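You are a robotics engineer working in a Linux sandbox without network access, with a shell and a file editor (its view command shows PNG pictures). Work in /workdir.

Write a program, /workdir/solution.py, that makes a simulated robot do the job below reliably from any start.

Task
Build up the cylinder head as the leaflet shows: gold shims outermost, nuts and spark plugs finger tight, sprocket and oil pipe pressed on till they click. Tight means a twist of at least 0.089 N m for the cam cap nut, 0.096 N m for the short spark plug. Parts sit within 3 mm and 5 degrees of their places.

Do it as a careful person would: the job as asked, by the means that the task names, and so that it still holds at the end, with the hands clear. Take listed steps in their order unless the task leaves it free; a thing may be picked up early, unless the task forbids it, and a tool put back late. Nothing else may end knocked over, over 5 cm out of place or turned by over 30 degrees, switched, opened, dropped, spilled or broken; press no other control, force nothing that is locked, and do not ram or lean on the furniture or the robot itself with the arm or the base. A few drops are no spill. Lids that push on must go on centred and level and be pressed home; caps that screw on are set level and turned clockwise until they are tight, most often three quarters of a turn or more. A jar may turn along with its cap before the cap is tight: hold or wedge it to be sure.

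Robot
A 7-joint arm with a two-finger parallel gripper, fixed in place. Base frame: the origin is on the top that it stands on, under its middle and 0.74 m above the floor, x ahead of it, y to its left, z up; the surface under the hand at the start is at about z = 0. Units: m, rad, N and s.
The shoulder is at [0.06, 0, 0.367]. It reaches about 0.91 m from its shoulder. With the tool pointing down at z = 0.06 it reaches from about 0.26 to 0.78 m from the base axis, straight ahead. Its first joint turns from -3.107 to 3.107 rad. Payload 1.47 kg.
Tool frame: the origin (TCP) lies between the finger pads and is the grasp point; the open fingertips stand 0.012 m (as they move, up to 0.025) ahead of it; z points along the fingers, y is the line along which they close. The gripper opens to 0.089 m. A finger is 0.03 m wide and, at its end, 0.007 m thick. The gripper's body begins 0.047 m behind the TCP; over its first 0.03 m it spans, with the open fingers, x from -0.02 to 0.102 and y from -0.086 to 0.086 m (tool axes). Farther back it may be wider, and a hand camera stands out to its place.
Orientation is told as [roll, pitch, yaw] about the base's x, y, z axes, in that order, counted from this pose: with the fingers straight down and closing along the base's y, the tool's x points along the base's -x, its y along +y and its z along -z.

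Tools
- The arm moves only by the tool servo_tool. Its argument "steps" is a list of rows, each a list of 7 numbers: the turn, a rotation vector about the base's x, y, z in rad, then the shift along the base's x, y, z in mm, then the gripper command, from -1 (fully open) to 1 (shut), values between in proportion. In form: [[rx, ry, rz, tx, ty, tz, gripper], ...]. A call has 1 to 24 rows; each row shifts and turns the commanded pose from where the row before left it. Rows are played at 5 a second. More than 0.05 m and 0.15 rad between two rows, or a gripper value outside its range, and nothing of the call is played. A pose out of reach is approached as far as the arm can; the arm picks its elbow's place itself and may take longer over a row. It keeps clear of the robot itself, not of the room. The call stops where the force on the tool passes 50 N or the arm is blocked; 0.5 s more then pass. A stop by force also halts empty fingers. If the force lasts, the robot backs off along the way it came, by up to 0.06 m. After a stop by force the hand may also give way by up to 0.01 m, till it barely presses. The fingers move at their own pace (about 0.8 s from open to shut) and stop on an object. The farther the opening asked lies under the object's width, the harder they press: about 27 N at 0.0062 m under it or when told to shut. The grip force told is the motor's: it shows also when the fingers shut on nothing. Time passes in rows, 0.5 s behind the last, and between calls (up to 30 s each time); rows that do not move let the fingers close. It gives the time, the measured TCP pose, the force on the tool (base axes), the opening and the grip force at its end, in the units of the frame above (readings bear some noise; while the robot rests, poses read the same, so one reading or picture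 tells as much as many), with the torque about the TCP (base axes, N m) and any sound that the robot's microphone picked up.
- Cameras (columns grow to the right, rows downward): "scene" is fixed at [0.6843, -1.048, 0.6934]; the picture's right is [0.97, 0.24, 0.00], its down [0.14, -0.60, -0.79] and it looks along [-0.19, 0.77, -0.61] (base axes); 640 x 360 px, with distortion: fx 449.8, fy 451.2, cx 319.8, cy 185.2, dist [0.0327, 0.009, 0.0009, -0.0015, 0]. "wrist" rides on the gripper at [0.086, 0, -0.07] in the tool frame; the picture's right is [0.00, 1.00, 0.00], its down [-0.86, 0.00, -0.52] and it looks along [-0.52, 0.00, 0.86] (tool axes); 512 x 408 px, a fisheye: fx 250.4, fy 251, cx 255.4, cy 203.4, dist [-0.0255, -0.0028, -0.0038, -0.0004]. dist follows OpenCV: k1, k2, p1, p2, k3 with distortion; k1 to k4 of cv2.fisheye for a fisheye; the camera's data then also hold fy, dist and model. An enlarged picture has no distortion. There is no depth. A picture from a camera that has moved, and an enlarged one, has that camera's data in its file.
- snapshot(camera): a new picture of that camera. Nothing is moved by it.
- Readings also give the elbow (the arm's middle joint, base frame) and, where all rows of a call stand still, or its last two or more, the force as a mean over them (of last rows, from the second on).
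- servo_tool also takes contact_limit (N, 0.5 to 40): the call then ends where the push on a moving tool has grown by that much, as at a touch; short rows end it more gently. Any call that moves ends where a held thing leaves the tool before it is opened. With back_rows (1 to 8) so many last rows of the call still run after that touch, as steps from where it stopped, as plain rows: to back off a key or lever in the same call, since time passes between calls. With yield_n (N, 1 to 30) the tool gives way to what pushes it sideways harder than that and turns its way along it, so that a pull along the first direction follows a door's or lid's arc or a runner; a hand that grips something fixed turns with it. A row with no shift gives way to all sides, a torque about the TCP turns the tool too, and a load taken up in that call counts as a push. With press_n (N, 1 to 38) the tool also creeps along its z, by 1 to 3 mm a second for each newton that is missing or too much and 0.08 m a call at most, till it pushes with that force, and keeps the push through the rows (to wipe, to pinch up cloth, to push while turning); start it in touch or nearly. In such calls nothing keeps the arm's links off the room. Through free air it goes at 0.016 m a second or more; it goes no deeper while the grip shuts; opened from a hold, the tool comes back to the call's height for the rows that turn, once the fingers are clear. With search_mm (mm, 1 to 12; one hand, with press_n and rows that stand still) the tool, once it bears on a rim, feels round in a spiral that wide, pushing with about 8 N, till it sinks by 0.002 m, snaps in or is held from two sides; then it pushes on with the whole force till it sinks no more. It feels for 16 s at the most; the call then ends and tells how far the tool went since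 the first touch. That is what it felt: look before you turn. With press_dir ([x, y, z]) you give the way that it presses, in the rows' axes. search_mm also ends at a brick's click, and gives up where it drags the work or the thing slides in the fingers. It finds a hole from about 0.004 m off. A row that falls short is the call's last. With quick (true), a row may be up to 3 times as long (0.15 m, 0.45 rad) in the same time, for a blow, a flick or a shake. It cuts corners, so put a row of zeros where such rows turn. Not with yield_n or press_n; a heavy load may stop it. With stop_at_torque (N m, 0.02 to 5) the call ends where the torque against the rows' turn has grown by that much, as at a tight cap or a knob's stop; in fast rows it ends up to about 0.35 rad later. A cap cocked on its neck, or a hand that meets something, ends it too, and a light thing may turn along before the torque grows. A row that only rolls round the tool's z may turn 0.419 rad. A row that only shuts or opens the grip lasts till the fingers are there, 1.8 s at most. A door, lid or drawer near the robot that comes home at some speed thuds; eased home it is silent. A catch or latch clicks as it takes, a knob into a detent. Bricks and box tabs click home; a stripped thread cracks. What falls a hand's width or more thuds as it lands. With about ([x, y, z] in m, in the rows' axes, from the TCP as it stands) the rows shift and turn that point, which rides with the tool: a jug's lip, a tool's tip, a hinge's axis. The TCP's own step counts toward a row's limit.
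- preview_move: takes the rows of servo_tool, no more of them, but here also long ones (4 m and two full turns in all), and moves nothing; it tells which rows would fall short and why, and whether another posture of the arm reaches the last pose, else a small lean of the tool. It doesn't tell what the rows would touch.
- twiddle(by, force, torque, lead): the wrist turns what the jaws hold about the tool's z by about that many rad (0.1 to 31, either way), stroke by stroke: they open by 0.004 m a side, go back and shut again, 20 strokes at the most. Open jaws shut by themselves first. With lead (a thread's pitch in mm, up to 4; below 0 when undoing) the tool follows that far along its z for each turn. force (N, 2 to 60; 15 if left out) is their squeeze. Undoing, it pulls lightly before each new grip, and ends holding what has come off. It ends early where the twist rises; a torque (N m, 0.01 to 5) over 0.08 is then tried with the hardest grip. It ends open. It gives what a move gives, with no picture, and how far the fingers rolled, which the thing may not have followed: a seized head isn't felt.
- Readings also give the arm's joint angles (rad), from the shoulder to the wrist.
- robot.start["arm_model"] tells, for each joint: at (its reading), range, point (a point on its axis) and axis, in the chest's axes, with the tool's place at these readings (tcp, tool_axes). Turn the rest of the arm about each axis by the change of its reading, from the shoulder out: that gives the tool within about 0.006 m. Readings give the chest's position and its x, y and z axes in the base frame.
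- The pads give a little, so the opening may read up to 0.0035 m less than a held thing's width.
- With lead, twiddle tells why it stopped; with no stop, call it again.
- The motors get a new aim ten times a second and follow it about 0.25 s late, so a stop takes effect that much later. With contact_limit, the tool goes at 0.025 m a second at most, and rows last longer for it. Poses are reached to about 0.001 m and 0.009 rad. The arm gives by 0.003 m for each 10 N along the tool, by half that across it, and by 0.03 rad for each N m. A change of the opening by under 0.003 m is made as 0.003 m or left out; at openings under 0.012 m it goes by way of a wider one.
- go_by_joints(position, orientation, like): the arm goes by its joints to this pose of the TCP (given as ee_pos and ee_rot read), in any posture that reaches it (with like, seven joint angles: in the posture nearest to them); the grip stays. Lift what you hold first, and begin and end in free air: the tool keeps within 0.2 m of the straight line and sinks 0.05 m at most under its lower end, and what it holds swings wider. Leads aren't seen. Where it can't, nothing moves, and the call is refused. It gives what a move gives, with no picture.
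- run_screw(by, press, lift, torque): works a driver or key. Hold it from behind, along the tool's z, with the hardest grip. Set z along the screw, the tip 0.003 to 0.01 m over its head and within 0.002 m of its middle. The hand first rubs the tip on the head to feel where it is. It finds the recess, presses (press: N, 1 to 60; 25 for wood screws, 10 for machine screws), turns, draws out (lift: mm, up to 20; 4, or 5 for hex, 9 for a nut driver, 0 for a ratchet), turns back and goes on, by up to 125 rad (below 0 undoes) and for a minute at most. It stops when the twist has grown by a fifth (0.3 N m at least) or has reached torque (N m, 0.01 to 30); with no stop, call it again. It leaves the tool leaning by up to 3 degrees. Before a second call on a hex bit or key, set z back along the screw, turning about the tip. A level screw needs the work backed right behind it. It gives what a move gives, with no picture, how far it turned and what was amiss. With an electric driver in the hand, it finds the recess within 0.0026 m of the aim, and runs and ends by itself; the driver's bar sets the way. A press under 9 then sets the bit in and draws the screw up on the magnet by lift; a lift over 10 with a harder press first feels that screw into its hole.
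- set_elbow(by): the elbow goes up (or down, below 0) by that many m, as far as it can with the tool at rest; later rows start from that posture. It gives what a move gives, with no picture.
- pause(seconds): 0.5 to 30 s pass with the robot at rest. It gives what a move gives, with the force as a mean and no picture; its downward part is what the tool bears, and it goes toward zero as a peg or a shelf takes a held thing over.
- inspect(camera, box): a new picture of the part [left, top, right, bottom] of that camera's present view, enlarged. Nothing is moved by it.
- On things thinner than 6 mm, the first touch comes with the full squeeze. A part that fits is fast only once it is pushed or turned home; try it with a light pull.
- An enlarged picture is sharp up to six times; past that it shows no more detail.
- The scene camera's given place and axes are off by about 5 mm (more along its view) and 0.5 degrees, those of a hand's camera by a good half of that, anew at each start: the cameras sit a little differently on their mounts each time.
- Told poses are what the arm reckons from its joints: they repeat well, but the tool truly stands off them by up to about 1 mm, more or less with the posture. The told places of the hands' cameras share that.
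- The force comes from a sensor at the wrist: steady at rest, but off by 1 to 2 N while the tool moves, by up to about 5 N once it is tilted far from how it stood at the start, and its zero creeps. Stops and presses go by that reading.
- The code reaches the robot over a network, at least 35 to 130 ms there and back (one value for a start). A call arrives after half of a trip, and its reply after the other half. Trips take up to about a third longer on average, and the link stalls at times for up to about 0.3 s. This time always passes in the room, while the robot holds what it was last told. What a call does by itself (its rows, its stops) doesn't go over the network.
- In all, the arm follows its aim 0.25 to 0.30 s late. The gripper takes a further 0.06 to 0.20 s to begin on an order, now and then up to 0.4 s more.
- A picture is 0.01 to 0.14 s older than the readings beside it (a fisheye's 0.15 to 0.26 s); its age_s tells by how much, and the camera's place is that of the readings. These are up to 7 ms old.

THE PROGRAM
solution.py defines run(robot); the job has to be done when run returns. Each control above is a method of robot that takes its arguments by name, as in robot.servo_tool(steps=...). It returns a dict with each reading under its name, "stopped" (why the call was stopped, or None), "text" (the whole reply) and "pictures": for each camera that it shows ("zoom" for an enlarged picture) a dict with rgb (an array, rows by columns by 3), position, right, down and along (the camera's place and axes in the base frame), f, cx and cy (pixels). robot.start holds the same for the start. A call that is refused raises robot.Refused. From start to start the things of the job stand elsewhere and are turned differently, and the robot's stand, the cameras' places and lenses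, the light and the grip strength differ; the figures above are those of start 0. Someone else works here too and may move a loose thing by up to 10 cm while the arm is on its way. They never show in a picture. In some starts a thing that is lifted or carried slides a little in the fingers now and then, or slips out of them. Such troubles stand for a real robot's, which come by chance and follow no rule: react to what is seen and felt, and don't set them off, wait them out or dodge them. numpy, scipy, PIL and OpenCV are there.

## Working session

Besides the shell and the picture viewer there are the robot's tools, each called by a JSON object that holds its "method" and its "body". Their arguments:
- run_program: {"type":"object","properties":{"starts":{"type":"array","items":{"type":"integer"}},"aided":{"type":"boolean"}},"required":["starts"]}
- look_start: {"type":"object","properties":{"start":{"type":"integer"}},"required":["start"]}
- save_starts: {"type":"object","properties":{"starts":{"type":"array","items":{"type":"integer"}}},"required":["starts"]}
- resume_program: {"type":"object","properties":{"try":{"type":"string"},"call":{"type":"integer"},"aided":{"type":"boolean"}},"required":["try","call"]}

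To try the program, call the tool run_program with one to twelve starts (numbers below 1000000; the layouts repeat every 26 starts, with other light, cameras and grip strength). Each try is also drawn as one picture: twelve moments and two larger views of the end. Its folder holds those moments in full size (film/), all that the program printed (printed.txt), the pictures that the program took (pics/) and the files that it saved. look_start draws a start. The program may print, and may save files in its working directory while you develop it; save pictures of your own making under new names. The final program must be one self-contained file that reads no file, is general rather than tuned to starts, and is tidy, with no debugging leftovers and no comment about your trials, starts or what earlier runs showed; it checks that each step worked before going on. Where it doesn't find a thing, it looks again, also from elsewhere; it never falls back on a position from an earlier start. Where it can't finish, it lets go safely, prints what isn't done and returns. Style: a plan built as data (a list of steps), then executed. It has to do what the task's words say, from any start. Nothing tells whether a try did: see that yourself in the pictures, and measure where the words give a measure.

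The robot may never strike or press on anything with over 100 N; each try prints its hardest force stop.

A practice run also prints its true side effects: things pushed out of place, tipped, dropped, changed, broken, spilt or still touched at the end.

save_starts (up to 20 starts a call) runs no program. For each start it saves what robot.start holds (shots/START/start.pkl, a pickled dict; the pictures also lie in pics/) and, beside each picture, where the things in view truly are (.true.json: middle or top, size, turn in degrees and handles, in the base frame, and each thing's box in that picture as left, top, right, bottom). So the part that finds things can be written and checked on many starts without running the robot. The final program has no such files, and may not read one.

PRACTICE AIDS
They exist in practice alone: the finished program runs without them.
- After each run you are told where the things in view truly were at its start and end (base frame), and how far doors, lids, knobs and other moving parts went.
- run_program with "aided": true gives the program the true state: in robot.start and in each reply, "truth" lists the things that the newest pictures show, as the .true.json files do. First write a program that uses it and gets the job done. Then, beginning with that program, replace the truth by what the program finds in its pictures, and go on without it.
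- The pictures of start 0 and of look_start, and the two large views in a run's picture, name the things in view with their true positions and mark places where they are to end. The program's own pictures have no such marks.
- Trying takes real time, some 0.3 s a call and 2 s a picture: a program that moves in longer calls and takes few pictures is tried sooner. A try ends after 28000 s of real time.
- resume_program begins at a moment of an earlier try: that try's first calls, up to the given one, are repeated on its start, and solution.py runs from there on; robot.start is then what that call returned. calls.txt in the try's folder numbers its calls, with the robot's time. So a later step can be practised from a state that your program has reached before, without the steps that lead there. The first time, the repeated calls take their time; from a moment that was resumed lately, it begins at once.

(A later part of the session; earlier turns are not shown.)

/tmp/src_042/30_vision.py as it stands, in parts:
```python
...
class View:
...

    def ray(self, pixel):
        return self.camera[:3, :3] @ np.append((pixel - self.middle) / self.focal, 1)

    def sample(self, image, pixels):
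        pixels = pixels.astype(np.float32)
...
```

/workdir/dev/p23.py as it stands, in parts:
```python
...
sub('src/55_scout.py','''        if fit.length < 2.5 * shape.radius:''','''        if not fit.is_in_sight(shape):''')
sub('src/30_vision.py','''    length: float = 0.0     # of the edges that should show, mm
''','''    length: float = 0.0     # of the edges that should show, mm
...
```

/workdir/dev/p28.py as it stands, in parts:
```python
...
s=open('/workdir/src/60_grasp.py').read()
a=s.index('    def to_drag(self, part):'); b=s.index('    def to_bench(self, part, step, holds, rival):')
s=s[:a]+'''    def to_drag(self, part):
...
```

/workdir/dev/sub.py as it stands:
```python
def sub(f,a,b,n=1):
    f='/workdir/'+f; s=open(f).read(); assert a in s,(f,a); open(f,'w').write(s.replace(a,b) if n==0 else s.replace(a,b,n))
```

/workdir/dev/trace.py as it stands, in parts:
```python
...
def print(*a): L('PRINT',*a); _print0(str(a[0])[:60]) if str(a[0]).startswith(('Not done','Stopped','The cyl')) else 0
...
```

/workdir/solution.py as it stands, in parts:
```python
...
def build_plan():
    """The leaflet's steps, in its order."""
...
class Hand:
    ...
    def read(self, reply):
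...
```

```bash
cd /workdir && cat src/55_scout.py
```

```text
# ---------------------------------------------------------------- looking around

KIT_AREA, WIDE_AREA = ((-400, 400), (TABLE_EDGE + 2, 230)), ((-500, 500), (TABLE_EDGE + 2, 330))
FARTHEST = 860.0    # from the shoulder, for a part that can be taken
STATIONS = [(0, -90), (160, -90), (320, -90), (320, 135), (160, 135), (0, 135), (-160, 135), (-320, 135), (-320, -90), (-160, -90)]
MARKED, PLAIN, DOUBTFUL, ABSENT = 0.085, 0.06, -0.04, -0.3     # evidence for a part, as a share of its girth
SEEN, CLEARLY_SEEN, HEAD_SEEN = 0.45, 0.62, 0.22    # matches at which a thing counts as being where it is expected
HOME = 2.5      # the gap at which a part counts as seated


class Scout:
    """Finds the kit and keeps the bench's picture of it up to date."""

    def __init__(self, bench):
        self.bench, self.hand = bench, bench.hand
        self.mistaken = []      # parts that were not there when looked at from near

    def find_head(self):
        bench, hand = self.bench, self.hand
        hand.line(shift(z=max(0, 345 - hand.aim[2, 3])) @ hand.aim)
        for bench.head in board_guesses(View(hand.robot.start["pictures"]["scene"])):
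            middle = apply(bench.head, (0, -20, DECK))
            if not hand.by_joints(hand.arm.solve(bench.viewpoint(middle, 400))):
                bench.travel(bench.viewpoint(middle, 400))
            views = [hand.picture(middle, 160)]
            fit = find_head(views[0], bench.head)
            if fit.match > 0.55:
                bench.head = levelled(fit.pose)
                views += [bench.look(apply(bench.head, (0, -20, DECK)), 125, 240, *way) for way in ((1.7, -0.3), (-1.7, 0.1))]
                hand.mounting, bench.head = calibrate(views, bench.head)
                return
        raise DeadEnd("the cylinder head was not found")

    def find_head_again(self):
        bench = self.bench
        fit = find_head(bench.look(apply(bench.head, (0, -20, DECK)), 170, 380), bench.head)
        if fit.match > SEEN and distance(fit.pose, bench.head) > 2.5:
            bench.move_head(levelled(fit.pose))

    def survey(self, side=0.0):
        """Looks over the whole bench for the parts that are missing, and after the first time also round about it."""
        bench, views, wide, is_first = self.bench, [], [], self.bench.leaflet is None
        for u, v in STATIONS:
            views.append(bench.look(apply(bench.head, (u, v, BOARD_TOP)), 165 if is_first else 195, 355, side))
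            if is_first and v > 0 and abs(u) < 200:
                wide.append(self.hand.picture(apply(bench.head, (u, 270, BOARD_TOP)), 260))
        if is_first:
            bench.leaflet = find_leaflet(wide, bench.head)
            bench.parts = [Part(kind, bench.head @ kind.homes[0], looks=1) for kind in KINDS.values() if len(kind.homes) == 1]
            for T in bench.head @ SHIMS[0].homes:
                shares = [tint_of(kind, T, views) for kind in SHIMS]
                if max(shares) > 0.3:
                    bench.parts.append(Part(SHIMS[np.argmax(shares)], T, looks=1))
        self.take_stock(views, *(KIT_AREA if is_first else WIDE_AREA), DOUBTFUL)

    def search_near(self, place):
        """Looks for missing parts as far around the place as a thing may be moved."""
        u, v, _ = apply(inv(self.bench.head), place)
        views = [self.bench.look(apply(self.bench.head, (u, v, BOARD_TOP)), 175, 355, side) for side in (-0.7, 0.7)]
        self.take_stock(views, (u - 150, u + 150), (max(v - 150, TABLE_EDGE + 2), v + 150), PLAIN)

    def search_head(self, part):
        """Looks for a part that may have fallen on the head. Tells whether it is there."""
        bench, kind, before = self.bench, part.kind, part.centre
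        middle, radius = apply(bench.head, cells_of(kind).mean(0) - 10 * EZ), max(125, 1.4 * kind.shape.radius)
        views = [self.fitted_to_head(bench.look(middle, radius, 145 + radius, side, slant))
                 for side, slant in ((-0.8, -0.5), (-0.8, 0.4), (0.8, 0.4), (0.8, -0.5))]
        fit = find_on_head(kind, views, bench.head, bench.bodies([part]))
        if fit.evidence < MARKED * kind.shape.girth:
            return False
        part.pose = fit.pose @ kind.twin if kind.twin is not None and fit.pose[2, 2] < 0 else fit.pose
        self.note_look(part, views, before)
        return True

    def search_holders(self, kind, place, reach):
        """Looks for a missing part in its holders within reach of the place. Tells whether it is there."""
        bench = self.bench
        for part in [Part(kind, bench.head @ T) for T in kind.homes]:
            is_vacant = all(np.linalg.norm(other.centre - part.centre) > 12 for other in bench.parts)
            if is_vacant and np.linalg.norm((part.centre - place)[:2]) < reach and self.examine(part):
                bench.parts.append(part)
                return True
        return False

    def take_stock(self, views, x, y, least):
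        bench = self.bench

        def convinces(kind, fit):
            centre = apply(fit.pose, kind.shape.centre)
            mistakes = sum(part.kind is kind and np.linalg.norm(part.centre - centre) < 10 for part in self.mistaken)
            is_in_reach = np.linalg.norm((centre - bench.arm.shoulder)[:2]) < FARTHEST
            is_odd = bool(kind.perches) and fit.pose[2, 2] > 0.9 and fit.match < 0.5
            return is_in_reach and not is_odd and fit.is_in_sight(kind.shape) and fit.evidence > (least + 0.12 * mistakes ** 2) * kind.shape.girth

        self.forget_missing(views)
        wanted = {kind: kind.count - sum(part.kind is kind for part in bench.parts) for kind in KINDS.values() if kind.rests}
        for kind, fit in find_parts({kind: n for kind, n in wanted.items() if n}, views, bench.head, bench.bodies(), x, y, convinces):
            bench.parts.append(Part(kind, fit.pose))

    def forget_missing(self, views):
        """Drops the loose parts that the pictures show not to be where they were."""
        bench = self.bench
        loose = [part for part in bench.parts if part.kind.rests and not part.fitted and part is not bench.held]
        for view in views:
            view.explain(bench.bodies(loose), bench.head)
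        for part in loose:
            shape, near = part.kind.shape, showing(views, part.centre, 25)
            fit = refine(shape, part.pose, near, slack=(2, 2, 0.3, 0.01, 0.01, 0.05), screens=bench.bodies([part]))
            if fit.evidence < ABSENT * shape.girth:
                bench.parts.remove(part)

    def loose_part(self, kind):
        """A part of that kind that has been seen from near: one astray on the head, else one that gave no trouble and stands upright."""
        bench = self.bench
        for attempt, side in enumerate((1.5, -1.5, 0.7, None)):
            while loose := [part for part in bench.parts if part.kind is kind and not part.fitted]:
                part = min(loose, key=lambda part: part.troubles - 0.9 * abs(part.pose[2, 2]) - 5 * is_on_head(part.centre, bench.head))
                if part.looks or self.verify(part):
                    return part
            if self.search_holders(kind, np.zeros(3), np.inf):
                return bench.parts[-1]
            if attempt == 1 and self.search_head(part := Part(kind, bench.head)):
                bench.parts.append(part)
                return part
            if side:
                self.survey(side)
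        raise DeadEnd(f"no {kind.name} was found")

    def lose(self, part):
        self.bench.parts.remove(part)
        if not self.search_holders(part.kind, part.centre, 40 + 2 * part.kind.shape.radius):
            self.search_near(part.centre)

    def trace_dropped(self, part, step):
        """Finds a part that fell out of the fingers."""
        if np.linalg.norm((part.centre - apply(step.pose_at(self.bench.head, 0), part.kind.shape.centre))[:2]) < 15:
            step.part, part.fitted, part.pose = part, True, step.pose_at(self.bench.head, step.engage)
            self.gauge(step)
        elif not (is_on_head(part.centre, self.bench.head, max(70, part.kind.shape.radius)) and self.trace_on_head(part, step)):
            self.trace_on_bench(part, step)

    def trace_on_head(self, part, step):
        """Tells whether the part is on the head, be it in the way in or astray."""
        if not self.search_head(part):
            return False
        part.fitted = step.is_entered(self.bench.head, part.pose)
        step.part, step.fast = (part, step.fast) if part.fitted else (None, False)
        return True

    def trace_on_bench(self, part, step):
        step.part, step.fast = None, False
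        self.lose(part)
        if sum(other.kind is part.kind for other in self.bench.parts) < part.kind.count:
            self.survey()

    def verify(self, part):
        """Examines a loose part, and looks for it round about if it is not there."""
        try:
            there = self.search_head(part) if is_on_head(part.centre, self.bench.head) else self.examine(part)
        except Setback:
            there = False
        if not there:
            self.disbelieve(part)
        return there

    def disbelieve(self, part):
        self.mistaken.append(part)
        self.lose(part)

    def examine(self, part):
        """Sees from two sides how a loose part lies. Tells whether it is there."""
        bench, kind, before = self.bench, part.kind, part.centre
        radius, others = kind.shape.radius + 25, bench.bodies([part])

        def rated(fit):
            edges = edge_support(kind.shape, fit.pose, views, others)
            merit = (fit.evidence + edges.evidence) / kind.shape.girth - 0.3 * (not is_stable(kind, fit.pose, bench.head, others))
            return merit, fit, edges

        views = [bench.look(before, radius, 160 + radius, *way) for way in ((-0.8, -0.5), (0.8, -0.2))]
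        for view in views:
            view.explain(others, bench.head)
        fits = [refine(kind.shape, part.pose, views, (4, 3, 2, 1.2, 0.8), (3, 3, 0.3, 0.01, 0.01, 0.05), screens=others)]
        fits += identify(kind, before, views, bench.head, others, reach=10, tries=9)
        merit, fit, edges = max(map(rated, fits), key=lambda rating: rating[0])
        is_plain = fit.evidence > PLAIN * kind.shape.girth or edges.match > CLEARLY_SEEN and edges.is_in_sight(kind.shape)
        if not is_plain or kind.tint and tint_of(kind, fit.pose, views) < 0.1:
            return False
        if edges.match < 0.7:   # it may lie on top of something
            raised = [rated(refine(kind.shape, shift(z=z) @ fit.pose, views, (5, 3, 2, 1.2, 0.8), screens=others)) for z in (0, 8, 16)]
            fit = max([(merit + 0.3, fit), *raised], key=lambda rating: rating[0])[1]
        turned = kind.twin is not None and fit.pose[:3, 2] @ part.pose[:3, 2] < -0.5
        part.pose = fit.pose @ kind.twin if turned else fit.pose
        self.note_look(part, views, before)
        return True

    def note_look(self, part, views, place_before):
        if part.kind.hollow:
            self.tell_ends(part, views)
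        if part.kind.lobed:
            self.tell_roll(part, views)
        part.looks = 1 + part.looks * (np.linalg.norm(part.centre - place_before) < 3)

    def tell_ends(self, part, views):
        bench, others = self.bench, self.bench.bodies([part])
        vote = right_way_round(part.kind, part.pose, views, others)
        along = wrap(heading_of(part.pose[:, 2]) - bench.arm.outward(part.centre))
        for side, slant in itertools.product([wrap(2 * along) / 2], (-0.7, 0.6)):
            if abs(vote) < 25:
                vote += right_way_round(part.kind, part.pose, [bench.look(part.centre, 30, 180, side, slant)], others)
        if vote < 0:
            part.pose = part.pose @ part.kind.twin

    def tell_roll(self, part, views):
        shape, others = part.kind.shape, self.bench.bodies([part])
        part.pose = max(part.pose @ rolls(ROUND), key=lambda T: edge_support(shape, T, views, others).evidence)

    def track(self, part):
        """Corrects the pose of the part under the hand. Tells whether it is still there, as far as can be seen."""
        shape = part.kind.shape
        view = self.hand.picture(part.centre, shape.radius + 15)
        fit = refine(shape, part.pose, [view], slack=(3, 3, 0.2, 0.01, 0.01, 0.03), screens=self.bench.bodies([part]))
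        if not fit.is_in_sight(shape):
            return True
        if fit.match < SEEN or part.kind.tint and tint_of(part.kind, fit.pose, [view]) < 0.05:
            return False
        part.pose = fit.pose
        return True

    def sight_grip(self):
        """Sees how the part sits in the fingers while it still lies where it was. Tells whether it was seen there."""
        bench, kind = self.bench, self.bench.held.kind
        view = self.hand.picture(apply(self.hand.tool @ bench.in_hand, kind.shape.centre), kind.shape.radius + 10)
        T, slack = view.tool @ bench.in_hand, (1.5, 1.5, 0.2, 0.01 + kind.sway, 0.01, 0.01)
        fit = refine(kind.shape, T, [view], (2, 1.2, 0.8), slack, levelled(T)[:3, :3], bench.bodies())
        if fit.match > SEEN:
            bench.in_hand = inv(view.tool) @ fit.pose
        return fit.match > SEEN

    def sight_slip(self, view):
        """Sees whether the held part has slid or swung between the pads."""
        bench, shape, sway, axes = self.bench, self.bench.held.kind.shape, self.bench.held.kind.sway, view.tool[:3, :3]
        T, screens, pinch = view.tool @ bench.in_hand, bench.bodies(), apply(view.tool, (0, 0, 18))
        firm = refine(shape, T, [view], (1.2, 0.8), (0.15, 0.15 + 10 * sway, 0.15, 0.002 + sway / 2, 0.002, 0.002), axes, screens)

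        def likeliest(slips):
            starts = [pose(-drop * retreat_of(view.tool)) @ turned_about(firm.pose, pinch, swing * axes[:, 1]) for drop, swing in slips]
            return max((refine(shape, S, [view], slack=(1, 0.3, 3, 0.004, 0.15, 0.004), axes=axes, screens=screens) for S in starts),
                       key=lambda fit: fit.evidence)

        slid = likeliest(((0, 0), (3, 0), (7, 0), (0, 0.12), (0, -0.12), (0, 0.25), (0, -0.25)))
        if slid.match < SEEN + 0.05 and np.linalg.norm(apply(T, shape.balance) - pinch) > 10:     # its weight may have swung it far
            swung = likeliest(itertools.product((0, 7), np.arange(-1.8, 1.9, 0.2)))
            slid = swung if swung.match > slid.match + 0.15 else slid
        moved = np.linalg.norm(apply(slid.pose, shape.corners) - apply(T, shape.corners), axis=1).max()
        marked = moved > 2.5 or np.linalg.norm(rotvec_between(T, slid.pose)) > 0.09
        bench.in_hand = inv(view.tool) @ (slid if marked and slid.match > max(firm.match + 0.12, SEEN) else firm).pose

    def sight_head(self, view):
        """The head frame as this picture shows it."""
        bench = self.bench
        screens = [(part.kind.shape, part.pose) for part in bench.parts if part.fitted and part is not bench.held]
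        screens += [(bench.held.kind.shape, view.tool @ bench.in_hand)] if bench.held else []
        return refine(HEAD, bench.head, [view], (4, 3, 2, 1.2, 0.8), (3, 3, 0.3, 0.002, 0.002, 0.005), screens=screens)

    def fitted_to_head(self, view):
        """The view, with its camera placed by how the head shows in it."""
        head = self.sight_head(view)
        if head.match > HEAD_SEEN:
            view.camera = self.bench.head @ inv(head.pose) @ view.camera
        return view

    def sight_seat(self, step):
        """The head frame and the held part's pose, both from one picture."""
        bench, shape = self.bench, step.kind.shape
        view = self.hand.picture(apply(step.pose_at(bench.head, step.engage), shape.centre), max(65, shape.radius + 20))
        self.sight_slip(view)
        fit = self.sight_head(view)
        if fit.match < HEAD_SEEN:
            raise Setback("the head is not where it was")
        if distance(fit.pose, bench.head) > 2.5:
            bench.move_head(levelled(fit.pose))
        return fit.pose, view.tool @ bench.in_hand

    def gauge(self, step):
        """Sees how far the part that was let go is from its seat."""
        bench, part, shape = self.bench, step.part, step.kind.shape
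        radius, others, views = max(50, shape.radius + 15), bench.bodies([part]), []
        gaps = np.linspace(0, max(step.gap_of(bench.head, part.pose)[0], step.thread, 3), 3)
        axes, angles = step.axes(bench.head), headings(360, 30) if part.kind.lobed else headings(60 if step.thread else 1, 20)
        for way in (None, (1.3, -0.5), (-1.3, -0.5)):
            view = bench.look(part.centre, radius, 150 + radius, *way) if way else self.hand.picture(part.centre, radius)
            views.append(self.fitted_to_head(view))
            starts = [step.pose_at(bench.head, gap) @ rot_z(roll) for gap in gaps for roll in angles]
            fit = max((refine(shape, T, views, (2, 1.2, 0.8), (0.3, 0.3, 3, 0.01, 0.01, 0.01), axes, others) for T in starts),
                      key=lambda fit: fit.evidence)
            if not step.guided:
                beside = slide(shape, step.pose_at(bench.head, 1), views, 14)[1]
                beside = refine(shape, beside, views, slack=(3, 3, 1, 0.05, 0.05, 0.05), screens=others)
                fit = beside if beside.match > fit.match + 0.12 else fit
            seen = fit.match > SEEN and not (part.kind.tint and tint_of(part.kind, fit.pose, views) < 0.05)
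            if seen and step.has_reached(bench.head, fit.pose, HOME + step.thread * (not step.fast)):
                break
        if seen:
            part.pose = fit.pose
        if not (seen and step.has_reached(bench.head, part.pose, step.thread + step.play + 1)) and not self.trace_on_head(part, step) and not seen:
            self.trace_on_bench(part, step)
        if not step.part:
            raise Setback("it is not on its seat")
```

```bash
cd /workdir && cat src/60_grasp.py
```

```text
# ---------------------------------------------------------------- choosing how to take a part and where to put it

HOVER = 40.0
LEAN_RANGE, LEAST_HANDY_LEAN = np.radians((-52, 63)), np.radians(-36)
# Room beside each pad, distance of the hand from other things, and the dislike of having no more than that.
ROOMS = ((2.0, -4.0, 3.0), (2.5, 0.3, 1.0), (4.0, 1.2, 0.25), (5.0, 3.0, 0.0))
SET_DOWN_COST, AWKWARD = 1.2, 2.5
LOBES_CLEAR = np.radians([*range(-90, 91, 15), 180])    # the rolls at which no lobe keeps the camshaft off its saddles


@dataclass(eq=False)
class Hold:
    tool: np.ndarray    # in the part's frame
    width: float
    cost: float = 0.0
    skew: float = 0.0   # how much wider than that the part is until the pads have turned it square

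    def boxes(self, gap):
        return hand_boxes(self.width, self.width + self.skew + 2 * gap)

    @property
    def axial(self):
        return abs(self.tool[2, 2]) > 0.997 and np.hypot(*apply(self.tool, (0, 0, 20))[:2]) < 2.2


@dataclass
class Stance:
    tool: np.ndarray
    opening: float
    cost: float
    way: np.ndarray     # from there to where the hand hovers before and after


@dataclass
class Move:
    hold: Hold
    pick: Stance
    put: Stance
    in_hand: np.ndarray     # the part in the tool frame
    to_seat: bool = False

    @property
    def cost(self):
        return self.hold.cost + self.pick.cost + self.put.cost


@lru_cache
def holds_of(kind):
    """Every way of pinching the part in which nothing but the pads touches it."""
    holds = []
    for point, closing, width, dislike in kind.pinches:
        frame = pose(point) @ turn(align(EY, closing) if closing[1] > -1 else PI * EZ)
        boxes = hand_boxes(width + 1.5, width + 1.5)
        for swing, aside, bite in itertools.product(headings(360, 10), (0, -6, 6, -11, 11), kind.bites):
            tool = frame @ rot_y(swing) @ shift(-aside, 0, bite - finger_reach(width))
            if not touches(boxes, apply(inv(tool), kind.shape.skin), 0 * HAND_MARGINS):
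                holds.append(Hold(tool, width, dislike + 0.003 * aside ** 2 + 0.02 * (max(kind.bites) - bite)))
    return holds


def retreat_of(tool):
    """The way out of a pinch: as nearly upward as the pads allow."""
    return unit(EZ - tool[2, 1] * tool[:3, 1])


class Planner:
    def __init__(self, bench):
        self.bench, self.arm = bench, bench.arm
        self.shunned = []   # tool poses at which something went wrong

    def ranked(self, tools, extra=0.0):
        """The tool poses that the arm may well reach, the handiest first: (cost, pose)."""
        x, y, z, place = np.moveaxis(tools[:, :3], -1, 0)
        lean, bank = np.arctan2(x[:, 2], -z[:, 2]), np.arcsin(y[:, 2].clip(-1, 1))
        wrist = (place - 200 * z - self.arm.shoulder)[:, :2]
        side = np.abs(wrap(heading_of(y.T) + PI / 2 - heading_of(wrist.T)))
        stretch = self.arm.stretch(tools)
        cost = extra + lean ** 2 * np.where(lean < 0, 1.6, 0.8) + 5 * bank ** 2 + 0.04 * side ** 2
        cost += 2 * (side - 2.6).clip(0) + 6 * (np.abs(stretch - 0.67) - 0.25).clip(0) + (lean < LEAST_HANDY_LEAN)
        for T in self.shunned:
            cost += 0.8 * np.exp(-(((tools - T)[:, :3] / (0.5, 0.5, 0.5, 15)) ** 2).sum((1, 2)))
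        valid = ((LEAN_RANGE[0] < lean) & (lean < LEAN_RANGE[1]) & (np.abs(bank) < 0.7) & (side < 3.0)
                 & (stretch < FULL_STRETCH) & (np.linalg.norm(wrist, axis=1) > NEAREST_WRIST))
        return [(cost[k], tools[k]) for k in np.argsort(cost) if valid[k]]

    def room(self, tool, hold, cloud, way=None, way_in=np.zeros(3)):
        """The best stance at the pose that the hand can get to and leave that way (else upward), and get to from `way_in`."""
        stance, way = None, HOVER * retreat_of(tool) if way is None else way
        path = [s * way for s in (0, 0.3, 0.6, 1)] + [way + 40 * EZ] + [way_in, way_in / 2] * int(way_in.any())
        for gap, margin, dislike in ROOMS:
            boxes = hold.boxes(gap)
            if not all(self.bench.is_clear(pose(offset) @ tool, boxes, cloud, margin, min(margin, 0.3)) for offset in path):
                break
            stance = Stance(tool, hold.width + hold.skew + 2 * gap, dislike, way)
        return stance

    def comes_free(self, part, way, cloud):
        """Whether the part, taken out that way and then upward, gets past what hangs over it. It slides off a stud."""
        shape = part.kind.shape
        roof = cloud[cloud[:, 2] > apply(part.pose, shape.corners)[:, 2].max() + 1]
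        roof = roof[np.linalg.norm((roof - part.centre)[:, :2], axis=1) < shape.radius + np.linalg.norm(way[:2])]
        roof = roof[nearness(roof, [(STUDS, self.bench.head)]) > 0.5]
        path = [s * way for s in (0.3, 0.6, 1)] + [way + z * EZ for z in (12, 24, 36, 48)]
        return part.fitted or not any((shape.distance(apply(inv(part.pose), roof - offset)) < -1.5).any() for offset in path)

    def room_to_take(self, part, tool, hold, cloud):
        """The best stance for lifting the part. A banked hand may instead lift it straight up, one that leans far draw it back."""
        best, up, back = None, retreat_of(tool), np.cross(tool[:3, 1], retreat_of(tool))
        for way, dislike, is_open in ((HOVER * up, 0, True), (HOVER * EZ, 0.3, 0.1 < abs(tool[2, 1]) < 0.3),
                                      (6 * up - 55 * back * np.sign(back @ tool[:3, 2]), 0.8, tool[2, 2] > -0.8)):
            stance = is_open and (best is None or best.cost > 1) and self.room(tool, hold, cloud, way)
            if stance and self.comes_free(part, way, cloud) and (best is None or stance.cost + dislike < best.cost):
                best = replace(stance, cost=stance.cost + dislike)
        return best

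    def best_stance(self, ranked, part, hold, cloud, limit, taking=False, way_in=np.zeros(3), dislike=lambda T: 0):
        best, screens = None, [(shape, inv(T)) for shape, T in self.bench.bodies([part]) if shape.radius > 100]
        for cost, tool in ranked:
            if cost >= limit:
                break
            stance = self.room_to_take(part, tool, hold, cloud) if taking else self.room(tool, hold, cloud, way_in=way_in)
            if stance:
                hover = pose(stance.way) @ tool
                points, eye = apply(tool @ inv(hold.tool), part.kind.shape.core[:8]), apply(hover, CAMERA[:3, 3])
                hidden = np.any([shape.hides(apply(S, points), apply(S, eye)) for shape, S in screens], axis=0)
                stance.cost += cost + 1.2 * hidden.mean() * (not way_in.any())
                stance.cost += stance.cost < limit and dislike(tool @ inv(hold.tool))
                if stance.cost < limit and all(self.bench.posture(T, cloud) is not None for T in (tool, hover, pose(way_in) @ tool)):
                    best, limit = stance, stance.cost
        return best

    def choose(self, part, holds, puts_for, limit=np.inf, **terms):
        """The cheapest move; `puts_for` ranks the tool poses at which a hold may put the part."""
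        cloud, options, best = self.bench.obstacles([part]), [], None
        for hold in holds:
            picks = self.ranked(part.pose @ part.kind.symmetries @ hold.tool)
            puts = picks and puts_for(hold)
            if puts:
                options.append((hold.cost + picks[0][0] + puts[0][0], hold, picks, puts))
        for least, hold, picks, puts in sorted(options, key=lambda option: option[0]):
            if least >= limit:
                break
            pick = self.best_stance(picks, part, hold, cloud, limit - hold.cost - puts[0][0], taking=True)
            put = pick and self.best_stance(puts, part, hold, cloud, limit - hold.cost - pick.cost, **terms)
            if put:
                best = Move(hold, pick, put, inv(pick.tool) @ part.pose)
                limit = best.cost
        return best

    def move_for(self, part, step):
        """Straight to the seat where that is handy, else first to a better place or attitude on the bench."""
        direct = self.to_seat(part, step)
        if direct and (part.fitted or len(part.kind.homes) == 1 or direct.cost < AWKWARD + part.troubles):
            return direct
        return self.move_aside(part, step, direct)

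    def move_aside(self, part, step, rival=None):
        move = self.to_bench(part, step, holds_of(part.kind), rival) or rival
        if move is None or move.pick.cost > AWKWARD:
            move = self.to_bench(part, step, self.odd_holds(part), move) or move
        return move

    def odd_holds(self, part):
        """Shallow and skewed pinches, for a part that lies where the plain ones can't get it."""
        kind, holds, rng = part.kind, [], np.random.default_rng(part.troubles)
        skin, cloud = apply(part.pose, kind.shape.skin), self.bench.obstacles([part])
        for _ in range(50000):
            point, closing, width, dislike = kind.pinches[rng.integers(len(kind.pinches))]
            frame = part.pose @ rng.choice(kind.symmetries) @ pose(point)
            closing = frame[:3, :3] @ closing
            skew, lean, aside, bite = rng.uniform((-0.7, LEAST_HANDY_LEAN, -13, 0.62 * min(kind.bites)), (0.7, 0.9, 13, 0.86 * max(kind.bites)))
            heading = heading_of(closing) + rng.choice((-PI / 2, PI / 2)) + skew * abs(skew) / 0.7
            bank = turn(align(unit(closing * (1, 1, 0)), closing) * rng.integers(2)) if abs(closing[2]) < 0.55 else np.eye(4)
            tool = pose(frame[:3, 3]) @ bank @ downward(heading, lean) @ shift(-aside, 0, bite - finger_reach(width))
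            if abs(closing @ tool[:3, 2]) < 0.4 and self.ranked(tool[None]):
                x, y, z = apply(inv(tool), skin).T
                span = 2 * np.abs(y[(np.abs(x) < 16) & (z < finger_reach(width) + 1)]).max(initial=width / 2)
                dislike += 0.003 * aside ** 2 + 0.2 * (6 - bite) + 2 * skew ** 2 + (span - width) / 8
                hold = Hold(inv(part.pose) @ tool, width, dislike, span - width)
                if span < 80 and self.room_to_take(part, tool, hold, cloud):
                    holds.append(hold)
            if len(holds) == 120:
                break
        return holds

    def to_seat(self, part, step, limit=np.inf):
        bench, holds = self.bench, holds_of(part.kind)
        if step.thread and (part.fitted or not step.stands):
            holds = next(filter(None, (self.holds_to_screw(part, step, spare) for spare in (2, 1, 0, -1.5))), [])
        angles = LOBES_CLEAR if part.kind.lobed else headings(360, 360 / (ROUND if step.thread else part.kind.spins))
        seats = step.pose_at(bench.head, step.thread + step.play - 1.5) @ np.array([rot_z(a) for a in angles])
        move = self.choose(part, holds, lambda hold: self.ranked(seats @ hold.tool, part.kind.lobed * 0.4 * angles ** 2), limit,
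                           way_in=step.out(bench.head) * step.standoff)
        return move and replace(move, to_seat=True)

    def holds_to_screw(self, part, step, spare):
        """The holds in which the fingers can turn the part home with so many mm to spare below them."""
        cloud, homes = self.bench.obstacles([part]), step.pose_at(self.bench.head, -spare) @ rolls(12)
        return [hold for hold in holds_of(part.kind)
                if hold.axial and all(self.bench.is_clear(T, hold.boxes(4), cloud, -1, 0) for T in homes @ hold.tool)]

    def to_press(self, part):
        """The stance in which the shut fingertips bear on the top of a fitted part."""
        hold = Hold(shift(z=part.kind.shape.corners[:, 2].max() + finger_reach(0)) @ INVERTED, 0)
        return self.best_stance(self.ranked(part.pose @ rolls(4) @ hold.tool), part, hold, self.bench.obstacles([part]), np.inf)

    def to_drag(self, part):
        """A stance in which the shut fingertips bear on top of the part, and the way along which they can drag it."""
        bench, shape, hold = self.bench, part.kind.shape, Hold(np.eye(4), 0)
        cloud, skin, weight = bench.obstacles([part]), apply(part.pose, shape.skin), apply(part.pose, shape.balance)
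        top = np.append(weight[:2], skin[np.linalg.norm((skin - weight)[:, :2], axis=1) < 15, 2].max())
        tools = np.array([pose(top) @ downward(heading, np.radians(lean)) @ shift(edge, 0, -finger_reach(0))
                          for heading in headings(360, 15) for lean in range(-50, 61, 10)
                          for edge in ([np.copysign(15, lean)] if lean else (-12, 0, 12))])
        stances = filter(None, (self.room(tool, hold, cloud, -60 * tool[:3, 2]) for _, tool in self.ranked(tools)))
        for way, stance in itertools.product(self.ways_to_open(part, skin, cloud), sorted(stances, key=lambda stance: stance.cost)):
            path = [pose(share * way) @ stance.tool for share in (1, 0.67, 0.33, 0)]
            if all(self.room(T, hold, cloud, stance.way) for T in path) and all(bench.posture(T, cloud) is not None for T in path[::3]):
                return stance, way
        raise Setback(f"there is no way to take or move the {part.kind.name}")

    def ways_to_open(self, part, skin, cloud):
        """Level ways along which the part can slide, first those that end in the open, in easy reach and away from edges."""
        bench, bodies, ways = self.bench, self.bench.bodies([part]) + [(BOARD, self.bench.head)], []
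        heights = cloud[:, 2] - skin[:, 2].min()
        for way in (rot_z(a)[:3, 0] * length for a in headings(360, 15) for length in (30, 55)):
            swept = (skin + np.linspace(0, way, 9)[1:, None]).reshape(-1, 3)
            end, local = part.centre + way, apply(inv(bench.head), skin + 1.2 * way)
            if nearness(swept, bodies).min() > -1.5 and MAT.distance(local * (1, 1, 0)).max() < 1:
                room = (np.linalg.norm((cloud - end)[:, :2], axis=1) - 0.3 * heights.clip(0, 80))[heights > 3].min()
                falls = ground(local).min() < ground(apply(inv(bench.head), part.centre))
                strain = (abs(np.linalg.norm((end - self.arm.shoulder)[:2]) - 500) - 120).clip(0) / 5
                ways.append((strain + 40 * falls + (-135 - local[:, 1].min()).clip(0) - min(room, 60), way))
        return [way for _, way in sorted(ways, key=lambda rated: rated[0])]

    def to_bench(self, part, step, holds, rival):
        """A move, cheaper than the rival, that sets the part down on a free spot, as nearly in its final attitude as may be."""
        if not part.kind.rests:
            return None
        spots, top, cloud, known = self.free_spots(part), step.seat[2, :3], self.bench.obstacles([part]), {}

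        def dislike(T):
            T = settled(part.kind, T, self.bench.head)
            key = tuple(np.r_[apply(T, part.kind.shape.balance) / 20, 5 * T[:3, :3] @ top].round())
            if key not in known:
                known[key] = 0 if abs(T[2, :3] @ top) > 0.5 else self.cost_of_lying(part, T, step, cloud)
            return known[key]

        limit = rival.cost if rival else np.inf
        return self.choose(part, holds, lambda hold: self.bench_puts(part, hold, spots, top), limit, dislike=dislike)

    def cost_of_lying(self, part, T, step, cloud):
        """How hard it is to go on with a part that is left lying at that pose: it must be stood up, or go straight to its seat."""
        top = step.seat[2, :3]
        if (part.kind.ups @ top).max() < 0.5:
            before, part.pose = part.pose, T
            onward, part.pose = self.to_seat(part, step, AWKWARD - 0.3), before
            return 0 if onward else AWKWARD
        probe = pose(apply(T, part.kind.shape.centre) + 3 * EZ) @ downward(heading_of(T[:3, :3] @ top), -0.5) @ shift(z=-25)
        handy = self.ranked(probe[None])
        is_open = handy and handy[0][0] < 0.8 and self.room(probe, Hold(probe, 30), cloud)
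        return 0 if is_open and self.bench.posture(probe, cloud) is not None else np.inf

    def put_away(self, part, hold, step):
        """Where a part that is in the hand may be set down; None for one that is better put back."""
        puts = [] if len(part.kind.homes) == 1 else self.bench_puts(part, hold, self.free_spots(part), step.seat[2, :3])
        return self.best_stance(puts, part, hold, self.bench.obstacles([part]), np.inf)

    def bench_puts(self, part, hold, spots, top):
        """Ranked tool poses that set the part down. It may be let go leaning by less than would topple it."""
        kind, found = part.kind, []
        frames = np.array([pose(spot) @ roll for spot in spots for roll in rolls(ROUND)]).reshape(-1, 4, 4)
        turns, corners = np.arccos((kind.ups @ top).clip(-1, 1)), corners_of(hold.boxes(4))
        for (x, y, z), still_to_turn in zip(kind.ups @ hold.tool[:3, :3], turns - turns.min()):
            lean = np.arctan2(x, -z)
            for left in np.radians((0, 10, 20, 28)) if abs(y) < 0.05 else ():
                tool = downward(0, lean - np.sign(lean) * left)
                tool = pose(resting(kind.shape, tool @ inv(hold.tool))[:3, 3] - (tool @ inv(hold.tool))[:3, 3]) @ tool
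                if left <= abs(lean) and (apply(tool, corners)[:, 2] > np.repeat(HAND_MARGINS, 8) + 1).all():
                    found += self.ranked(frames @ tool, 3 * left ** 2 + 4 * still_to_turn + SET_DOWN_COST)
        return sorted(found, key=lambda put: put[0])

    def free_spots(self, part):
        """A few places with room all round, well within reach and near the part."""
        bench = self.bench
        local = grid((-420, 421), (-100, 230), 0, 15).reshape(-1, 3)
        local[:, 2] = ground(local)
        around = box((-1, 1), (-1, 1), (0,)) * (part.kind.shape.radius + 12)
        local = local[(ground(local[:, None] + around) == local[:, 2:]).all(1) & (OVERHANG.distance(local) > 15)]
        places, cloud = apply(bench.head, local), bench.obstacles([part])
        room = cKDTree(cloud[cloud[:, 2] > BOARD_TOP + 1, :2]).query(places[:, :2])[0] - part.kind.shape.radius
        reach = np.linalg.norm((places - self.arm.shoulder)[:, :2], axis=1)
        cost = (np.linalg.norm(places - part.centre, axis=1) / 400 / max(part.troubles, 1) + (60 - room).clip(0) / 20 + (130 - room).clip(0) / 200
                + (np.abs(reach - 500) - 120).clip(0) / 50 + (local[:, 2] == 0) * (0.4 + (-40 - local[:, 1]).clip(0) / 50))
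        spots = []
        for k in np.argsort(cost):
            is_apart = all(np.linalg.norm(places[k] - spot) > 50 + 25 * len(spots) for spot in spots)
            if len(spots) < 6 + min(part.troubles, 4) and room[k] > 20 and reach[k] > 280 and is_apart:
                spots.append(places[k])
        return spots
```

```bash
cd /workdir && cat src/70_fitter.py
```

```text
# ---------------------------------------------------------------- taking, fitting and fastening

TRIES = 20
NUDGES = (0, 0, 0), (0, 1.3, 0), (0, -1.3, 0), (1.3, 0, 0), (-1.3, 0, 0)    # how far beside the way in one try after another aims
SINK = 0.8      # how much deeper than the pinch the hand is sent, as it ends a little short
LEAD, TIGHT = 1.25, 0.13    # the threads' pitch in mm, and the twist to end at in N m


class Fitter:
    def __init__(self, robot):
        self.hand = Hand(robot)
        self.bench = Bench(self.hand)
        self.scout, self.planner = Scout(self.bench), Planner(self.bench)
        self.troubles = (Setback, robot.Refused, ValueError, cv2.error)     # the last two: a picture with nothing in it to fit
        self.move = None

    def is_done(self, step):
        return (step.part is not None and step.has_reached(self.bench.head, step.part.pose, HOME)
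                and (step.fast or not (step.thread or step.clicks)))

    def persist(self, step, work, is_done):
        """Works till it is done and the hand is empty, and sets things right after each setback. Tells whether it got there."""
        for _ in range(TRIES):
            try:
                self.recover(step)
                if not is_done(step):
                    work(step)
            except self.troubles as trouble:
                print(f"{step}: {trouble}")
                self.planner.shunned += [self.move.pick.tool, self.move.put.tool] if self.move else []
            if is_done(step) and not self.bench.held:
                return True
        return False

    def carry_out(self, step, later_steps):
        for later in later_steps if step.overhangs else ():
            self.persist(later, self.move_aside, lambda later: not self.overhung(later.kind))
        self.hand.heard_click = False
        if not self.persist(step, self.work_on, self.is_done):
            raise DeadEnd("too many tries came to nothing")

    def overhung(self, kind):
        return [part for part in self.bench.parts
                if part.kind is kind and OVERHANG.distance(apply(inv(self.bench.head), part.centre[None]))[0] < 0]

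    def move_aside(self, step):
        part = self.overhung(step.kind)[0]
        if part.looks or self.scout.verify(part):
            self.pick_up(part, self.planner.move_aside(part, step))
            self.set_down(self.move.put, self.move.put.tool @ self.move.in_hand)

    def work_on(self, step):
        """Takes a part once, and brings it as near to the end of the step as that grip allows."""
        part = step.part or self.scout.loose_part(step.kind)
        move = self.planner.move_for(part, step)
        self.pick_up(part, move)
        if not move.to_seat:
            step.part, part.fitted = None, False
            self.set_down(move.put, move.put.tool @ move.in_hand)
            return
        self.insert(step)
        to_screw = step.thread and self.present_hold().axial
        if to_screw:
            self.check_thread(step)
        step.part, part.fitted = part, True
        if step.clicks and not step.pressed_free:
            step.fast = self.click(step)
        if to_screw:
            step.fast = self.screw(step)
        self.let_go(move.put)
        self.scout.gauge(step)
        if step.pressed_free and step.has_reached(self.bench.head, part.pose, step.play):
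            self.press(step)

    def pick_up(self, part, move):
        hand, bench, self.move = self.hand, self.bench, move
        part.troubles += 1
        if move is None:
            self.work_free(part)
            raise Setback(f"the {part.kind.name} could not be taken where it lay")
        way, out = move.pick.way, unit(move.pick.way)
        bench.travel(pose(way) @ move.pick.tool, move.pick.opening)
        if bench.is_wound_up():     # it unwinds more easily while the hand is empty
            bench.travel(pose(way) @ move.pick.tool)
        if not self.scout.track(part) and part.looks < 2 and not part.fitted:
            self.scout.verify(part)
            raise Setback("it is not as it was")
        tool = part.pose @ inv(move.in_hand)
        if distance(tool, move.pick.tool) > 2.5 and not self.planner.room(tool, move.hold, bench.obstacles([part]), way):
            raise Setback("it has shifted")
        hand.line(pose(way) @ tool)
        hand.advance(pose(-SINK * out) @ tool, 10, 5)
        reached = (hand.tool[:3, 3] - tool[:3, 3]) @ out < 2
        if not (reached and self.grip(part, tool)):
            bench.held, is_void = None, hand.opening < 2
            hand.set_opening(move.pick.opening)
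            hand.line(pose(way) @ tool)
            part.looks = 0
            if not reached:
                self.scout.search_near(part.centre)
            elif is_void and part.troubles > 2 and not part.fitted:
                self.scout.disbelieve(part)
            raise Setback("the fingers did not get it" if reached else "the fingers met something")
        if not part.fitted:
            hand.follow([pose(share * way + lift * EZ) @ hand.aim for share, lift in ((0.2, 2), (1, 2), (1, 10))])
            self.check_held()

    def work_free(self, part):
        """Makes sure that the things which hem a part in are really there, and if so drags it out from among them."""
        hand, bench, part.looks = self.hand, self.bench, 0
        unproven = [other for other in bench.parts
                    if other is not part and not (other.looks or other.fitted) and np.linalg.norm(other.centre - part.centre) < 120]
        if not all(map(self.scout.verify, unproven)) or part.fitted or part.troubles < 2:
            return
        stance, way = self.planner.to_drag(part)
        bench.travel(pose(stance.way) @ stance.tool, 0)
        hand.line(pose(0.15 * stance.way) @ stance.tool, 5, contact_limit=4)
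        hand.advance(shift(z=-4) @ stance.tool, 2, 3)
        hand.line(pose(way) @ hand.aim, 3, press_n=4, press_dir=[0, 0, -1])
        hand.aim, part.pose = hand.tool, pose(way) @ part.pose
        hand.line(pose(stance.way) @ hand.aim, rests=1)

    def grip(self, part, tool):
        """Shuts the fingers. They have the part if they stop at its width, or wider on a part that is seen to lie skewed in them."""
        hand, bench, hold = self.hand, self.bench, self.move.hold
        hand.set_opening(0)
        for aside in np.copysign(1, apply(inv(hand.tool), tool[:3, 3])[0]) * np.array([1.6, -3.2]) if part.kind.snug else ():
            if hand.opening > hold.width + 2.5:
                hand.set_opening(hand.opening + 6)
                hand.line(hand.aim @ shift(aside), rests=1)
                hand.set_opening(0)
        if not -3.5 < hand.opening - hold.width < hold.skew + 2.5:
            return False
        offset = apply(inv(hand.tool), tool[:3, 3])
        bench.held, bench.in_hand = part, shift(offset[0], 0, offset[2]) @ self.move.in_hand
        return self.scout.sight_grip() or hand.opening < hold.width + 2.5

    def present_hold(self):
        return replace(self.move.hold, tool=inv(self.bench.in_hand))

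    def has_lost_hold(self):
        return self.hand.opening < self.move.hold.width - 4.5

    def check_held(self):
        if self.has_lost_hold():
            raise Setback("it slipped out of the fingers")

    def check_slide(self, step):
        """A part that has slid in the fingers must still leave them room at the seat, and a screwed one be held square."""
        bench, move, hold = self.bench, self.move, self.present_hold()
        swing = np.linalg.norm(rotvec_between(bench.in_hand, move.in_hand))
        if distance(bench.in_hand, move.in_hand) > 2.5 or swing > 0.07:
            tool = step.correction(move.put.tool @ bench.in_hand, move.put.tool @ move.in_hand) @ move.put.tool
            if swing > 0.6 or step.thread and not step.stands and not hold.axial or not self.planner.room(tool, hold, bench.obstacles()):
                raise Setback("it has slid in the fingers")

    def set_down(self, stance, goal):
        """Sets the held part down at that pose, or, if it has swung far in the fingers, there as it hangs."""
        hand, bench, part, shape = self.hand, self.bench, self.bench.held, self.bench.held.kind.shape
        tool = goal @ inv(bench.in_hand)
        bench.travel(pose(stance.way + 20 * EZ) @ tool)
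        self.check_held()
        self.scout.sight_slip(hand.picture(apply(hand.tool @ bench.in_hand, shape.centre), shape.radius + 20))
        if np.linalg.norm(rotvec_between(tool @ bench.in_hand, goal)) < 0.3:
            tool = goal @ inv(bench.in_hand)
        hand.line(pose(stance.way) @ tool, 5, contact_limit=4)
        hand.advance(shift(z=-2) @ tool, 3, 4)
        self.let_go(stance)
        part.looks = 0
        if stance is not self.move.pick:
            part.pose = settled(part.kind, part.pose, bench.head)

    def let_go(self, stance):
        hand, bench = self.hand, self.bench
        bench.held.pose = hand.tool @ bench.in_hand
        bench.held = None
        if hand.command > 0.99:
            hand.set_opening(stance.opening)
        hand.line(pose(stance.way) @ hand.aim, rests=1)

    def insert(self, step):
        """Brings the held part in as far as it goes without being screwed or clicked."""
        hand, bench = self.hand, self.bench
        if step.part and step.has_reached(bench.head, step.part.pose, step.engage) and self.push_in(step, bench.head):
            return
        step.part, bench.held.fitted = None, False
        for nudge in NUDGES:
            self.back_out(step)
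            T = nearest_to(self.move.put.tool @ bench.in_hand, step.pose_at(bench.head, step.standoff) @ step.kind.symmetries)
            bench.travel(step.correction(self.move.put.tool @ bench.in_hand, T) @ self.move.put.tool)
            if self.push_in(step, self.line_up(step, step.axes(bench.head) @ nudge * step.guided)):
                return
        raise Setback("it does not go in")

    def line_up(self, step, nudge):
        """Brings the held part square before its seat, just short of touching. Gives the head frame as seen from there."""
        for _ in range(4):
            self.check_held()
            head, T = self.scout.sight_seat(step)
            self.check_slide(step)
            goal = nearest_to(T, pose(nudge) @ step.pose_at(head, step.engage + 3) @ step.kind.symmetries)
            gap, aside = step.gap_of(pose(nudge) @ head, T)
            self.hand.line(step.correction(T, goal) @ self.hand.aim, 15, rests=1)
            if gap < step.engage + 6 and aside < 0.8:
                break
        return head

    def push_in(self, step, head):
        hand, bench, out, free_force = self.hand, self.bench, step.out(head), self.hand.force

        def gap():
            return step.gap_of(head, hand.tool @ bench.in_hand)[0]

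        goal = pose(-out * (max(gap() - step.thread, 0) + 2)) @ hand.aim
        for _ in range(4):
            before = gap()
            hand.line(goal, 3 if step.engage > 10 else 1.5, contact_limit=step.push)
            if gap() < step.thread + step.play or before - gap() < 1:
                break
        if gap() > step.thread + step.play and step.feels:
            hand.follow([], rests=2, press_n=10, search_mm=3, press_dir=(-out).tolist())
            hand.aim = hand.tool
        hand.ease(free_force)
        self.check_held()
        short, aside = step.gap_of(head, hand.tool @ bench.in_hand)
        if short > step.engage + 2 and step.guided:     # it touched early, so it hangs lower in the fingers than it seemed
            bench.in_hand = pose(-min(short - step.engage, 5) * out @ hand.tool[:3, :3]) @ bench.in_hand
        return short < step.thread + step.play and aside < 4.5

    def back_out(self, step):
        gap, aside = step.gap_of(self.bench.head, self.hand.tool @ self.bench.in_hand)
        if -20 < gap < step.standoff and aside < 12:
            self.hand.line(pose(step.out(self.bench.head) * (step.standoff - gap)) @ self.hand.aim, 10)

    def click(self, step):
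        """Pushes on, harder each time, till the part is heard to click."""
        hand, out, free_force = self.hand, step.out(self.bench.head), self.hand.force
        stiffness = 1.4 + 1.6 * (out @ hand.tool[:3, 2]) ** 2
        for force in step.clicks:
            if not hand.heard_click:
                hand.line(pose(-out * (force / stiffness + 3)) @ hand.aim, 1.5, contact_limit=force)
                hand.ease(free_force)
        return hand.heard_click

    def press(self, step):
        hand, stance = self.hand, self.planner.to_press(step.part)
        if stance is None:
            raise Setback("there is no way to press it")
        self.bench.travel(pose(stance.way) @ stance.tool, 0)
        hand.line(shift(z=6) @ stance.tool)
        hand.advance(shift(z=-3) @ stance.tool, 2, 3)
        step.fast = self.click(step)
        hand.line(pose(stance.way) @ stance.tool, rests=1)
        self.scout.gauge(step)

    def check_thread(self, step):
        """A part that sits on its thread can't be slid along it; a nut that can is upside down."""
        hand, bench, part = self.hand, self.bench, self.bench.held
        start, free_force = hand.tool, hand.force
        is_deep = step.gap_of(bench.head, start @ bench.in_hand)[0] < step.thread - 2.5
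        hand.line(pose(step.out(bench.head) * (5 if is_deep else -5)) @ hand.aim, 1, rests=1, contact_limit=4.5)
        if distance(hand.tool, start) < 3.5:
            hand.ease(free_force)
            return
        if part.kind.twin is not None:
            part.pose, bench.in_hand = part.pose @ part.kind.twin, bench.in_hand @ part.kind.twin
        step.part, part.fitted = None, False
        raise Setback("it does not catch the thread")

    def screw(self, step):
        """Turns the part till the twist rises. Short of the thread's end, that counts only if it recurs with the fingers higher up."""
        hand, part, has_risen = self.hand, step.part, False
        lowest, left = (step.pose_at(self.bench.head, 0) @ self.move.hold.tool)[2, 3], max(step.thread - part.screwed, 0)
        for _ in range(5):
            had_risen, (rolled, has_risen) = has_risen, hand.twiddle(min(left / LEAD * 2 * PI + 6, 25), TIGHT, LEAD)
            part.screwed += rolled / (2 * PI) * LEAD
            left = max(step.thread - part.screwed, 0)
            if has_risen and (left < 0.2 or had_risen and rolled < 1):
                return True
            hand.line(shift(z=np.clip(lowest + left + has_risen - hand.aim[2, 3], 0, 3)) @ hand.aim, rests=1)
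        return False

    def recover(self, step):
        """Empties the hand after a try that came to nothing."""
        hand, bench, part = self.hand, self.bench, self.bench.held
        if part is None:
            return
        hand.aim = hand.tool
        if self.has_lost_hold():
            self.let_go(Stance(hand.tool, 20, 0, HOVER * EZ))
            self.scout.trace_dropped(part, step)
        elif part.fitted:
            self.let_go(self.move.pick)
        else:
            self.back_out(step)
            self.scout.find_head_again()
            put = self.planner.put_away(part, self.present_hold(), step)
            self.set_down(put or self.move.pick, put.tool @ bench.in_hand if put else part.pose)

    def withdraw(self, step):
        """Leaves the hand empty and well above the work."""
        for _ in range(3):
            try:
                self.recover(step)
                self.hand.line(shift(z=max(0, 260 - self.hand.aim[2, 3])) @ self.hand.aim)
                return
            except self.troubles as trouble:
                print(f"{step}: {trouble}")


def run(robot):
    plan, fitter = build_plan(), Fitter(robot)
    step = plan[0]
    try:
        fitter.scout.find_head()
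        fitter.scout.survey()
        for k, step in enumerate(plan):
            fitter.carry_out(step, plan[k + 1:])
    except (DeadEnd, *fitter.troubles) as trouble:
        print(f"Stopped: {trouble}.")
    fitter.withdraw(step)
    undone = [str(step) for step in plan if not fitter.is_done(step)]
    print("Not done: " + "; ".join(undone) if undone else "The cylinder head is built up.")
```

```bash
cd /workdir && python3 - <<'E'
import re,glob
# cosmetic only: blank lines between the concatenated files, and a module docstring
for f in sorted(glob.glob('src/*.py')):
    t=open(f).read()
    t=t.strip('\n')+'\n'
    if not f.endswith('10_geometry.py'):
        t='\n\n'+t
    elif not t.startswith('"""'):
        t='"""Builds up the cylinder head: `build_plan` lists the leaflet\'s steps, and the `Fitter` carries them out and checks each one."""\n'+t
    open(f,'w').write(t)
E
./build.sh
python3 - <<'E'
import ast,re,collections
src=open('/workdir/solution.py').read()
tree=ast.parse(src)
old=ast.parse(''.join(open(f).read() for f in sorted(__import__('glob').glob('/tmp/src_042/*.py'))))
print('same code as run 042:', ast.dump(ast.Module(tree.body[1:],[]))==ast.dump(ast.Module(old.body,[])))
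names=collections.Counter(re.findall(r'[A-Za-z_][A-Za-z_0-9]*',src))
defs=[n.name for n in ast.walk(tree) if isinstance(n,(ast.FunctionDef,ast.ClassDef))]
for n in tree.body:
    if isinstance(n,ast.Assign):
        for t in n.targets:
            defs+=[x.id for x in ast.walk(t) if isinstance(x,ast.Name)]
    if isinstance(n,(ast.Import,ast.ImportFrom)):
        defs+=[a.asname or a.name for a in n.names]
print('used once only:',[d for d in defs if names[d]<2])
# unused locals
for fn in ast.walk(tree):
    if isinstance(fn,ast.FunctionDef):
        st={x.id for x in ast.walk(fn) if isinstance(x,ast.Name) and isinstance(x.ctx,ast.Store)}|{a.arg for a in fn.args.args}
        ld={x.id for x in ast.walk(fn) if isinstance(x,ast.Name) and isinstance(x.ctx,ast.Load)}
        u=st-ld-{'_','self'}
        if u: print(fn.name,u)
print('max line',max(map(len,src.split('\n'))), 'triple blanks',src.count('\n\n\n\n'))
print([l for l in src.split('\n') if re.search(r'open\(|truth|pickle|\.save|imwrite',l) and 'opening' not in l])
E
for s in 124 128 130 131 133 140 146 149; do echo == $s; grep -iE "slipped|Setback|: it |fingers|Stopped|Not done|built up" runs/042_start$s/printed.txt | cut -c1-140 | head -12; done
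```

```text
2370 solution.py
same code as run 042: True
used once only: ['run', '__str__', 'ray']
insert {'hand'}
max line 149 triple blanks 0
['        for way, stance in itertools.product(self.ways_to_open(part, skin, cloud), sorted(stances, key=lambda stance: stance.cost)):', '    def ways_to_open(self, part, skin, cloud):']
== 124
The cylinder head is built up.
== 128
The cylinder head is built up.
== 130
The cylinder head is built up.
== 131
The cylinder head is built up.
== 133
The cylinder head is built up.
== 140
The cylinder head is built up.
== 146
The cylinder head is built up.
== 149
The cylinder head is built up.
```

```bash
cd /workdir/dev && cat > p29.py <<'E'
from sub import sub
sub('src/30_vision.py','''    def ray(self, pixel):
        return self.camera[:3, :3] @ np.append((pixel - self.middle) / self.focal, 1)

''','')
sub('src/70_fitter.py','''without being screwed or clicked."""
        hand, bench = self.hand, self.bench
''','''without being screwed or clicked."""
        bench = self.bench
''')
E
python3 p29.py; cd .. && ./build.sh && python3 -c "
import solution as s
print(len(s.build_plan()),'steps')" && cp solution.py /tmp/solution_043.py && rm -rf /tmp/src_043 && cp -r src /tmp/src_043; df -h /workdir | tail -1
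```

```text
2367 solution.py
20 steps
/dev/vda        252G  7.6G   74G  10% /
```

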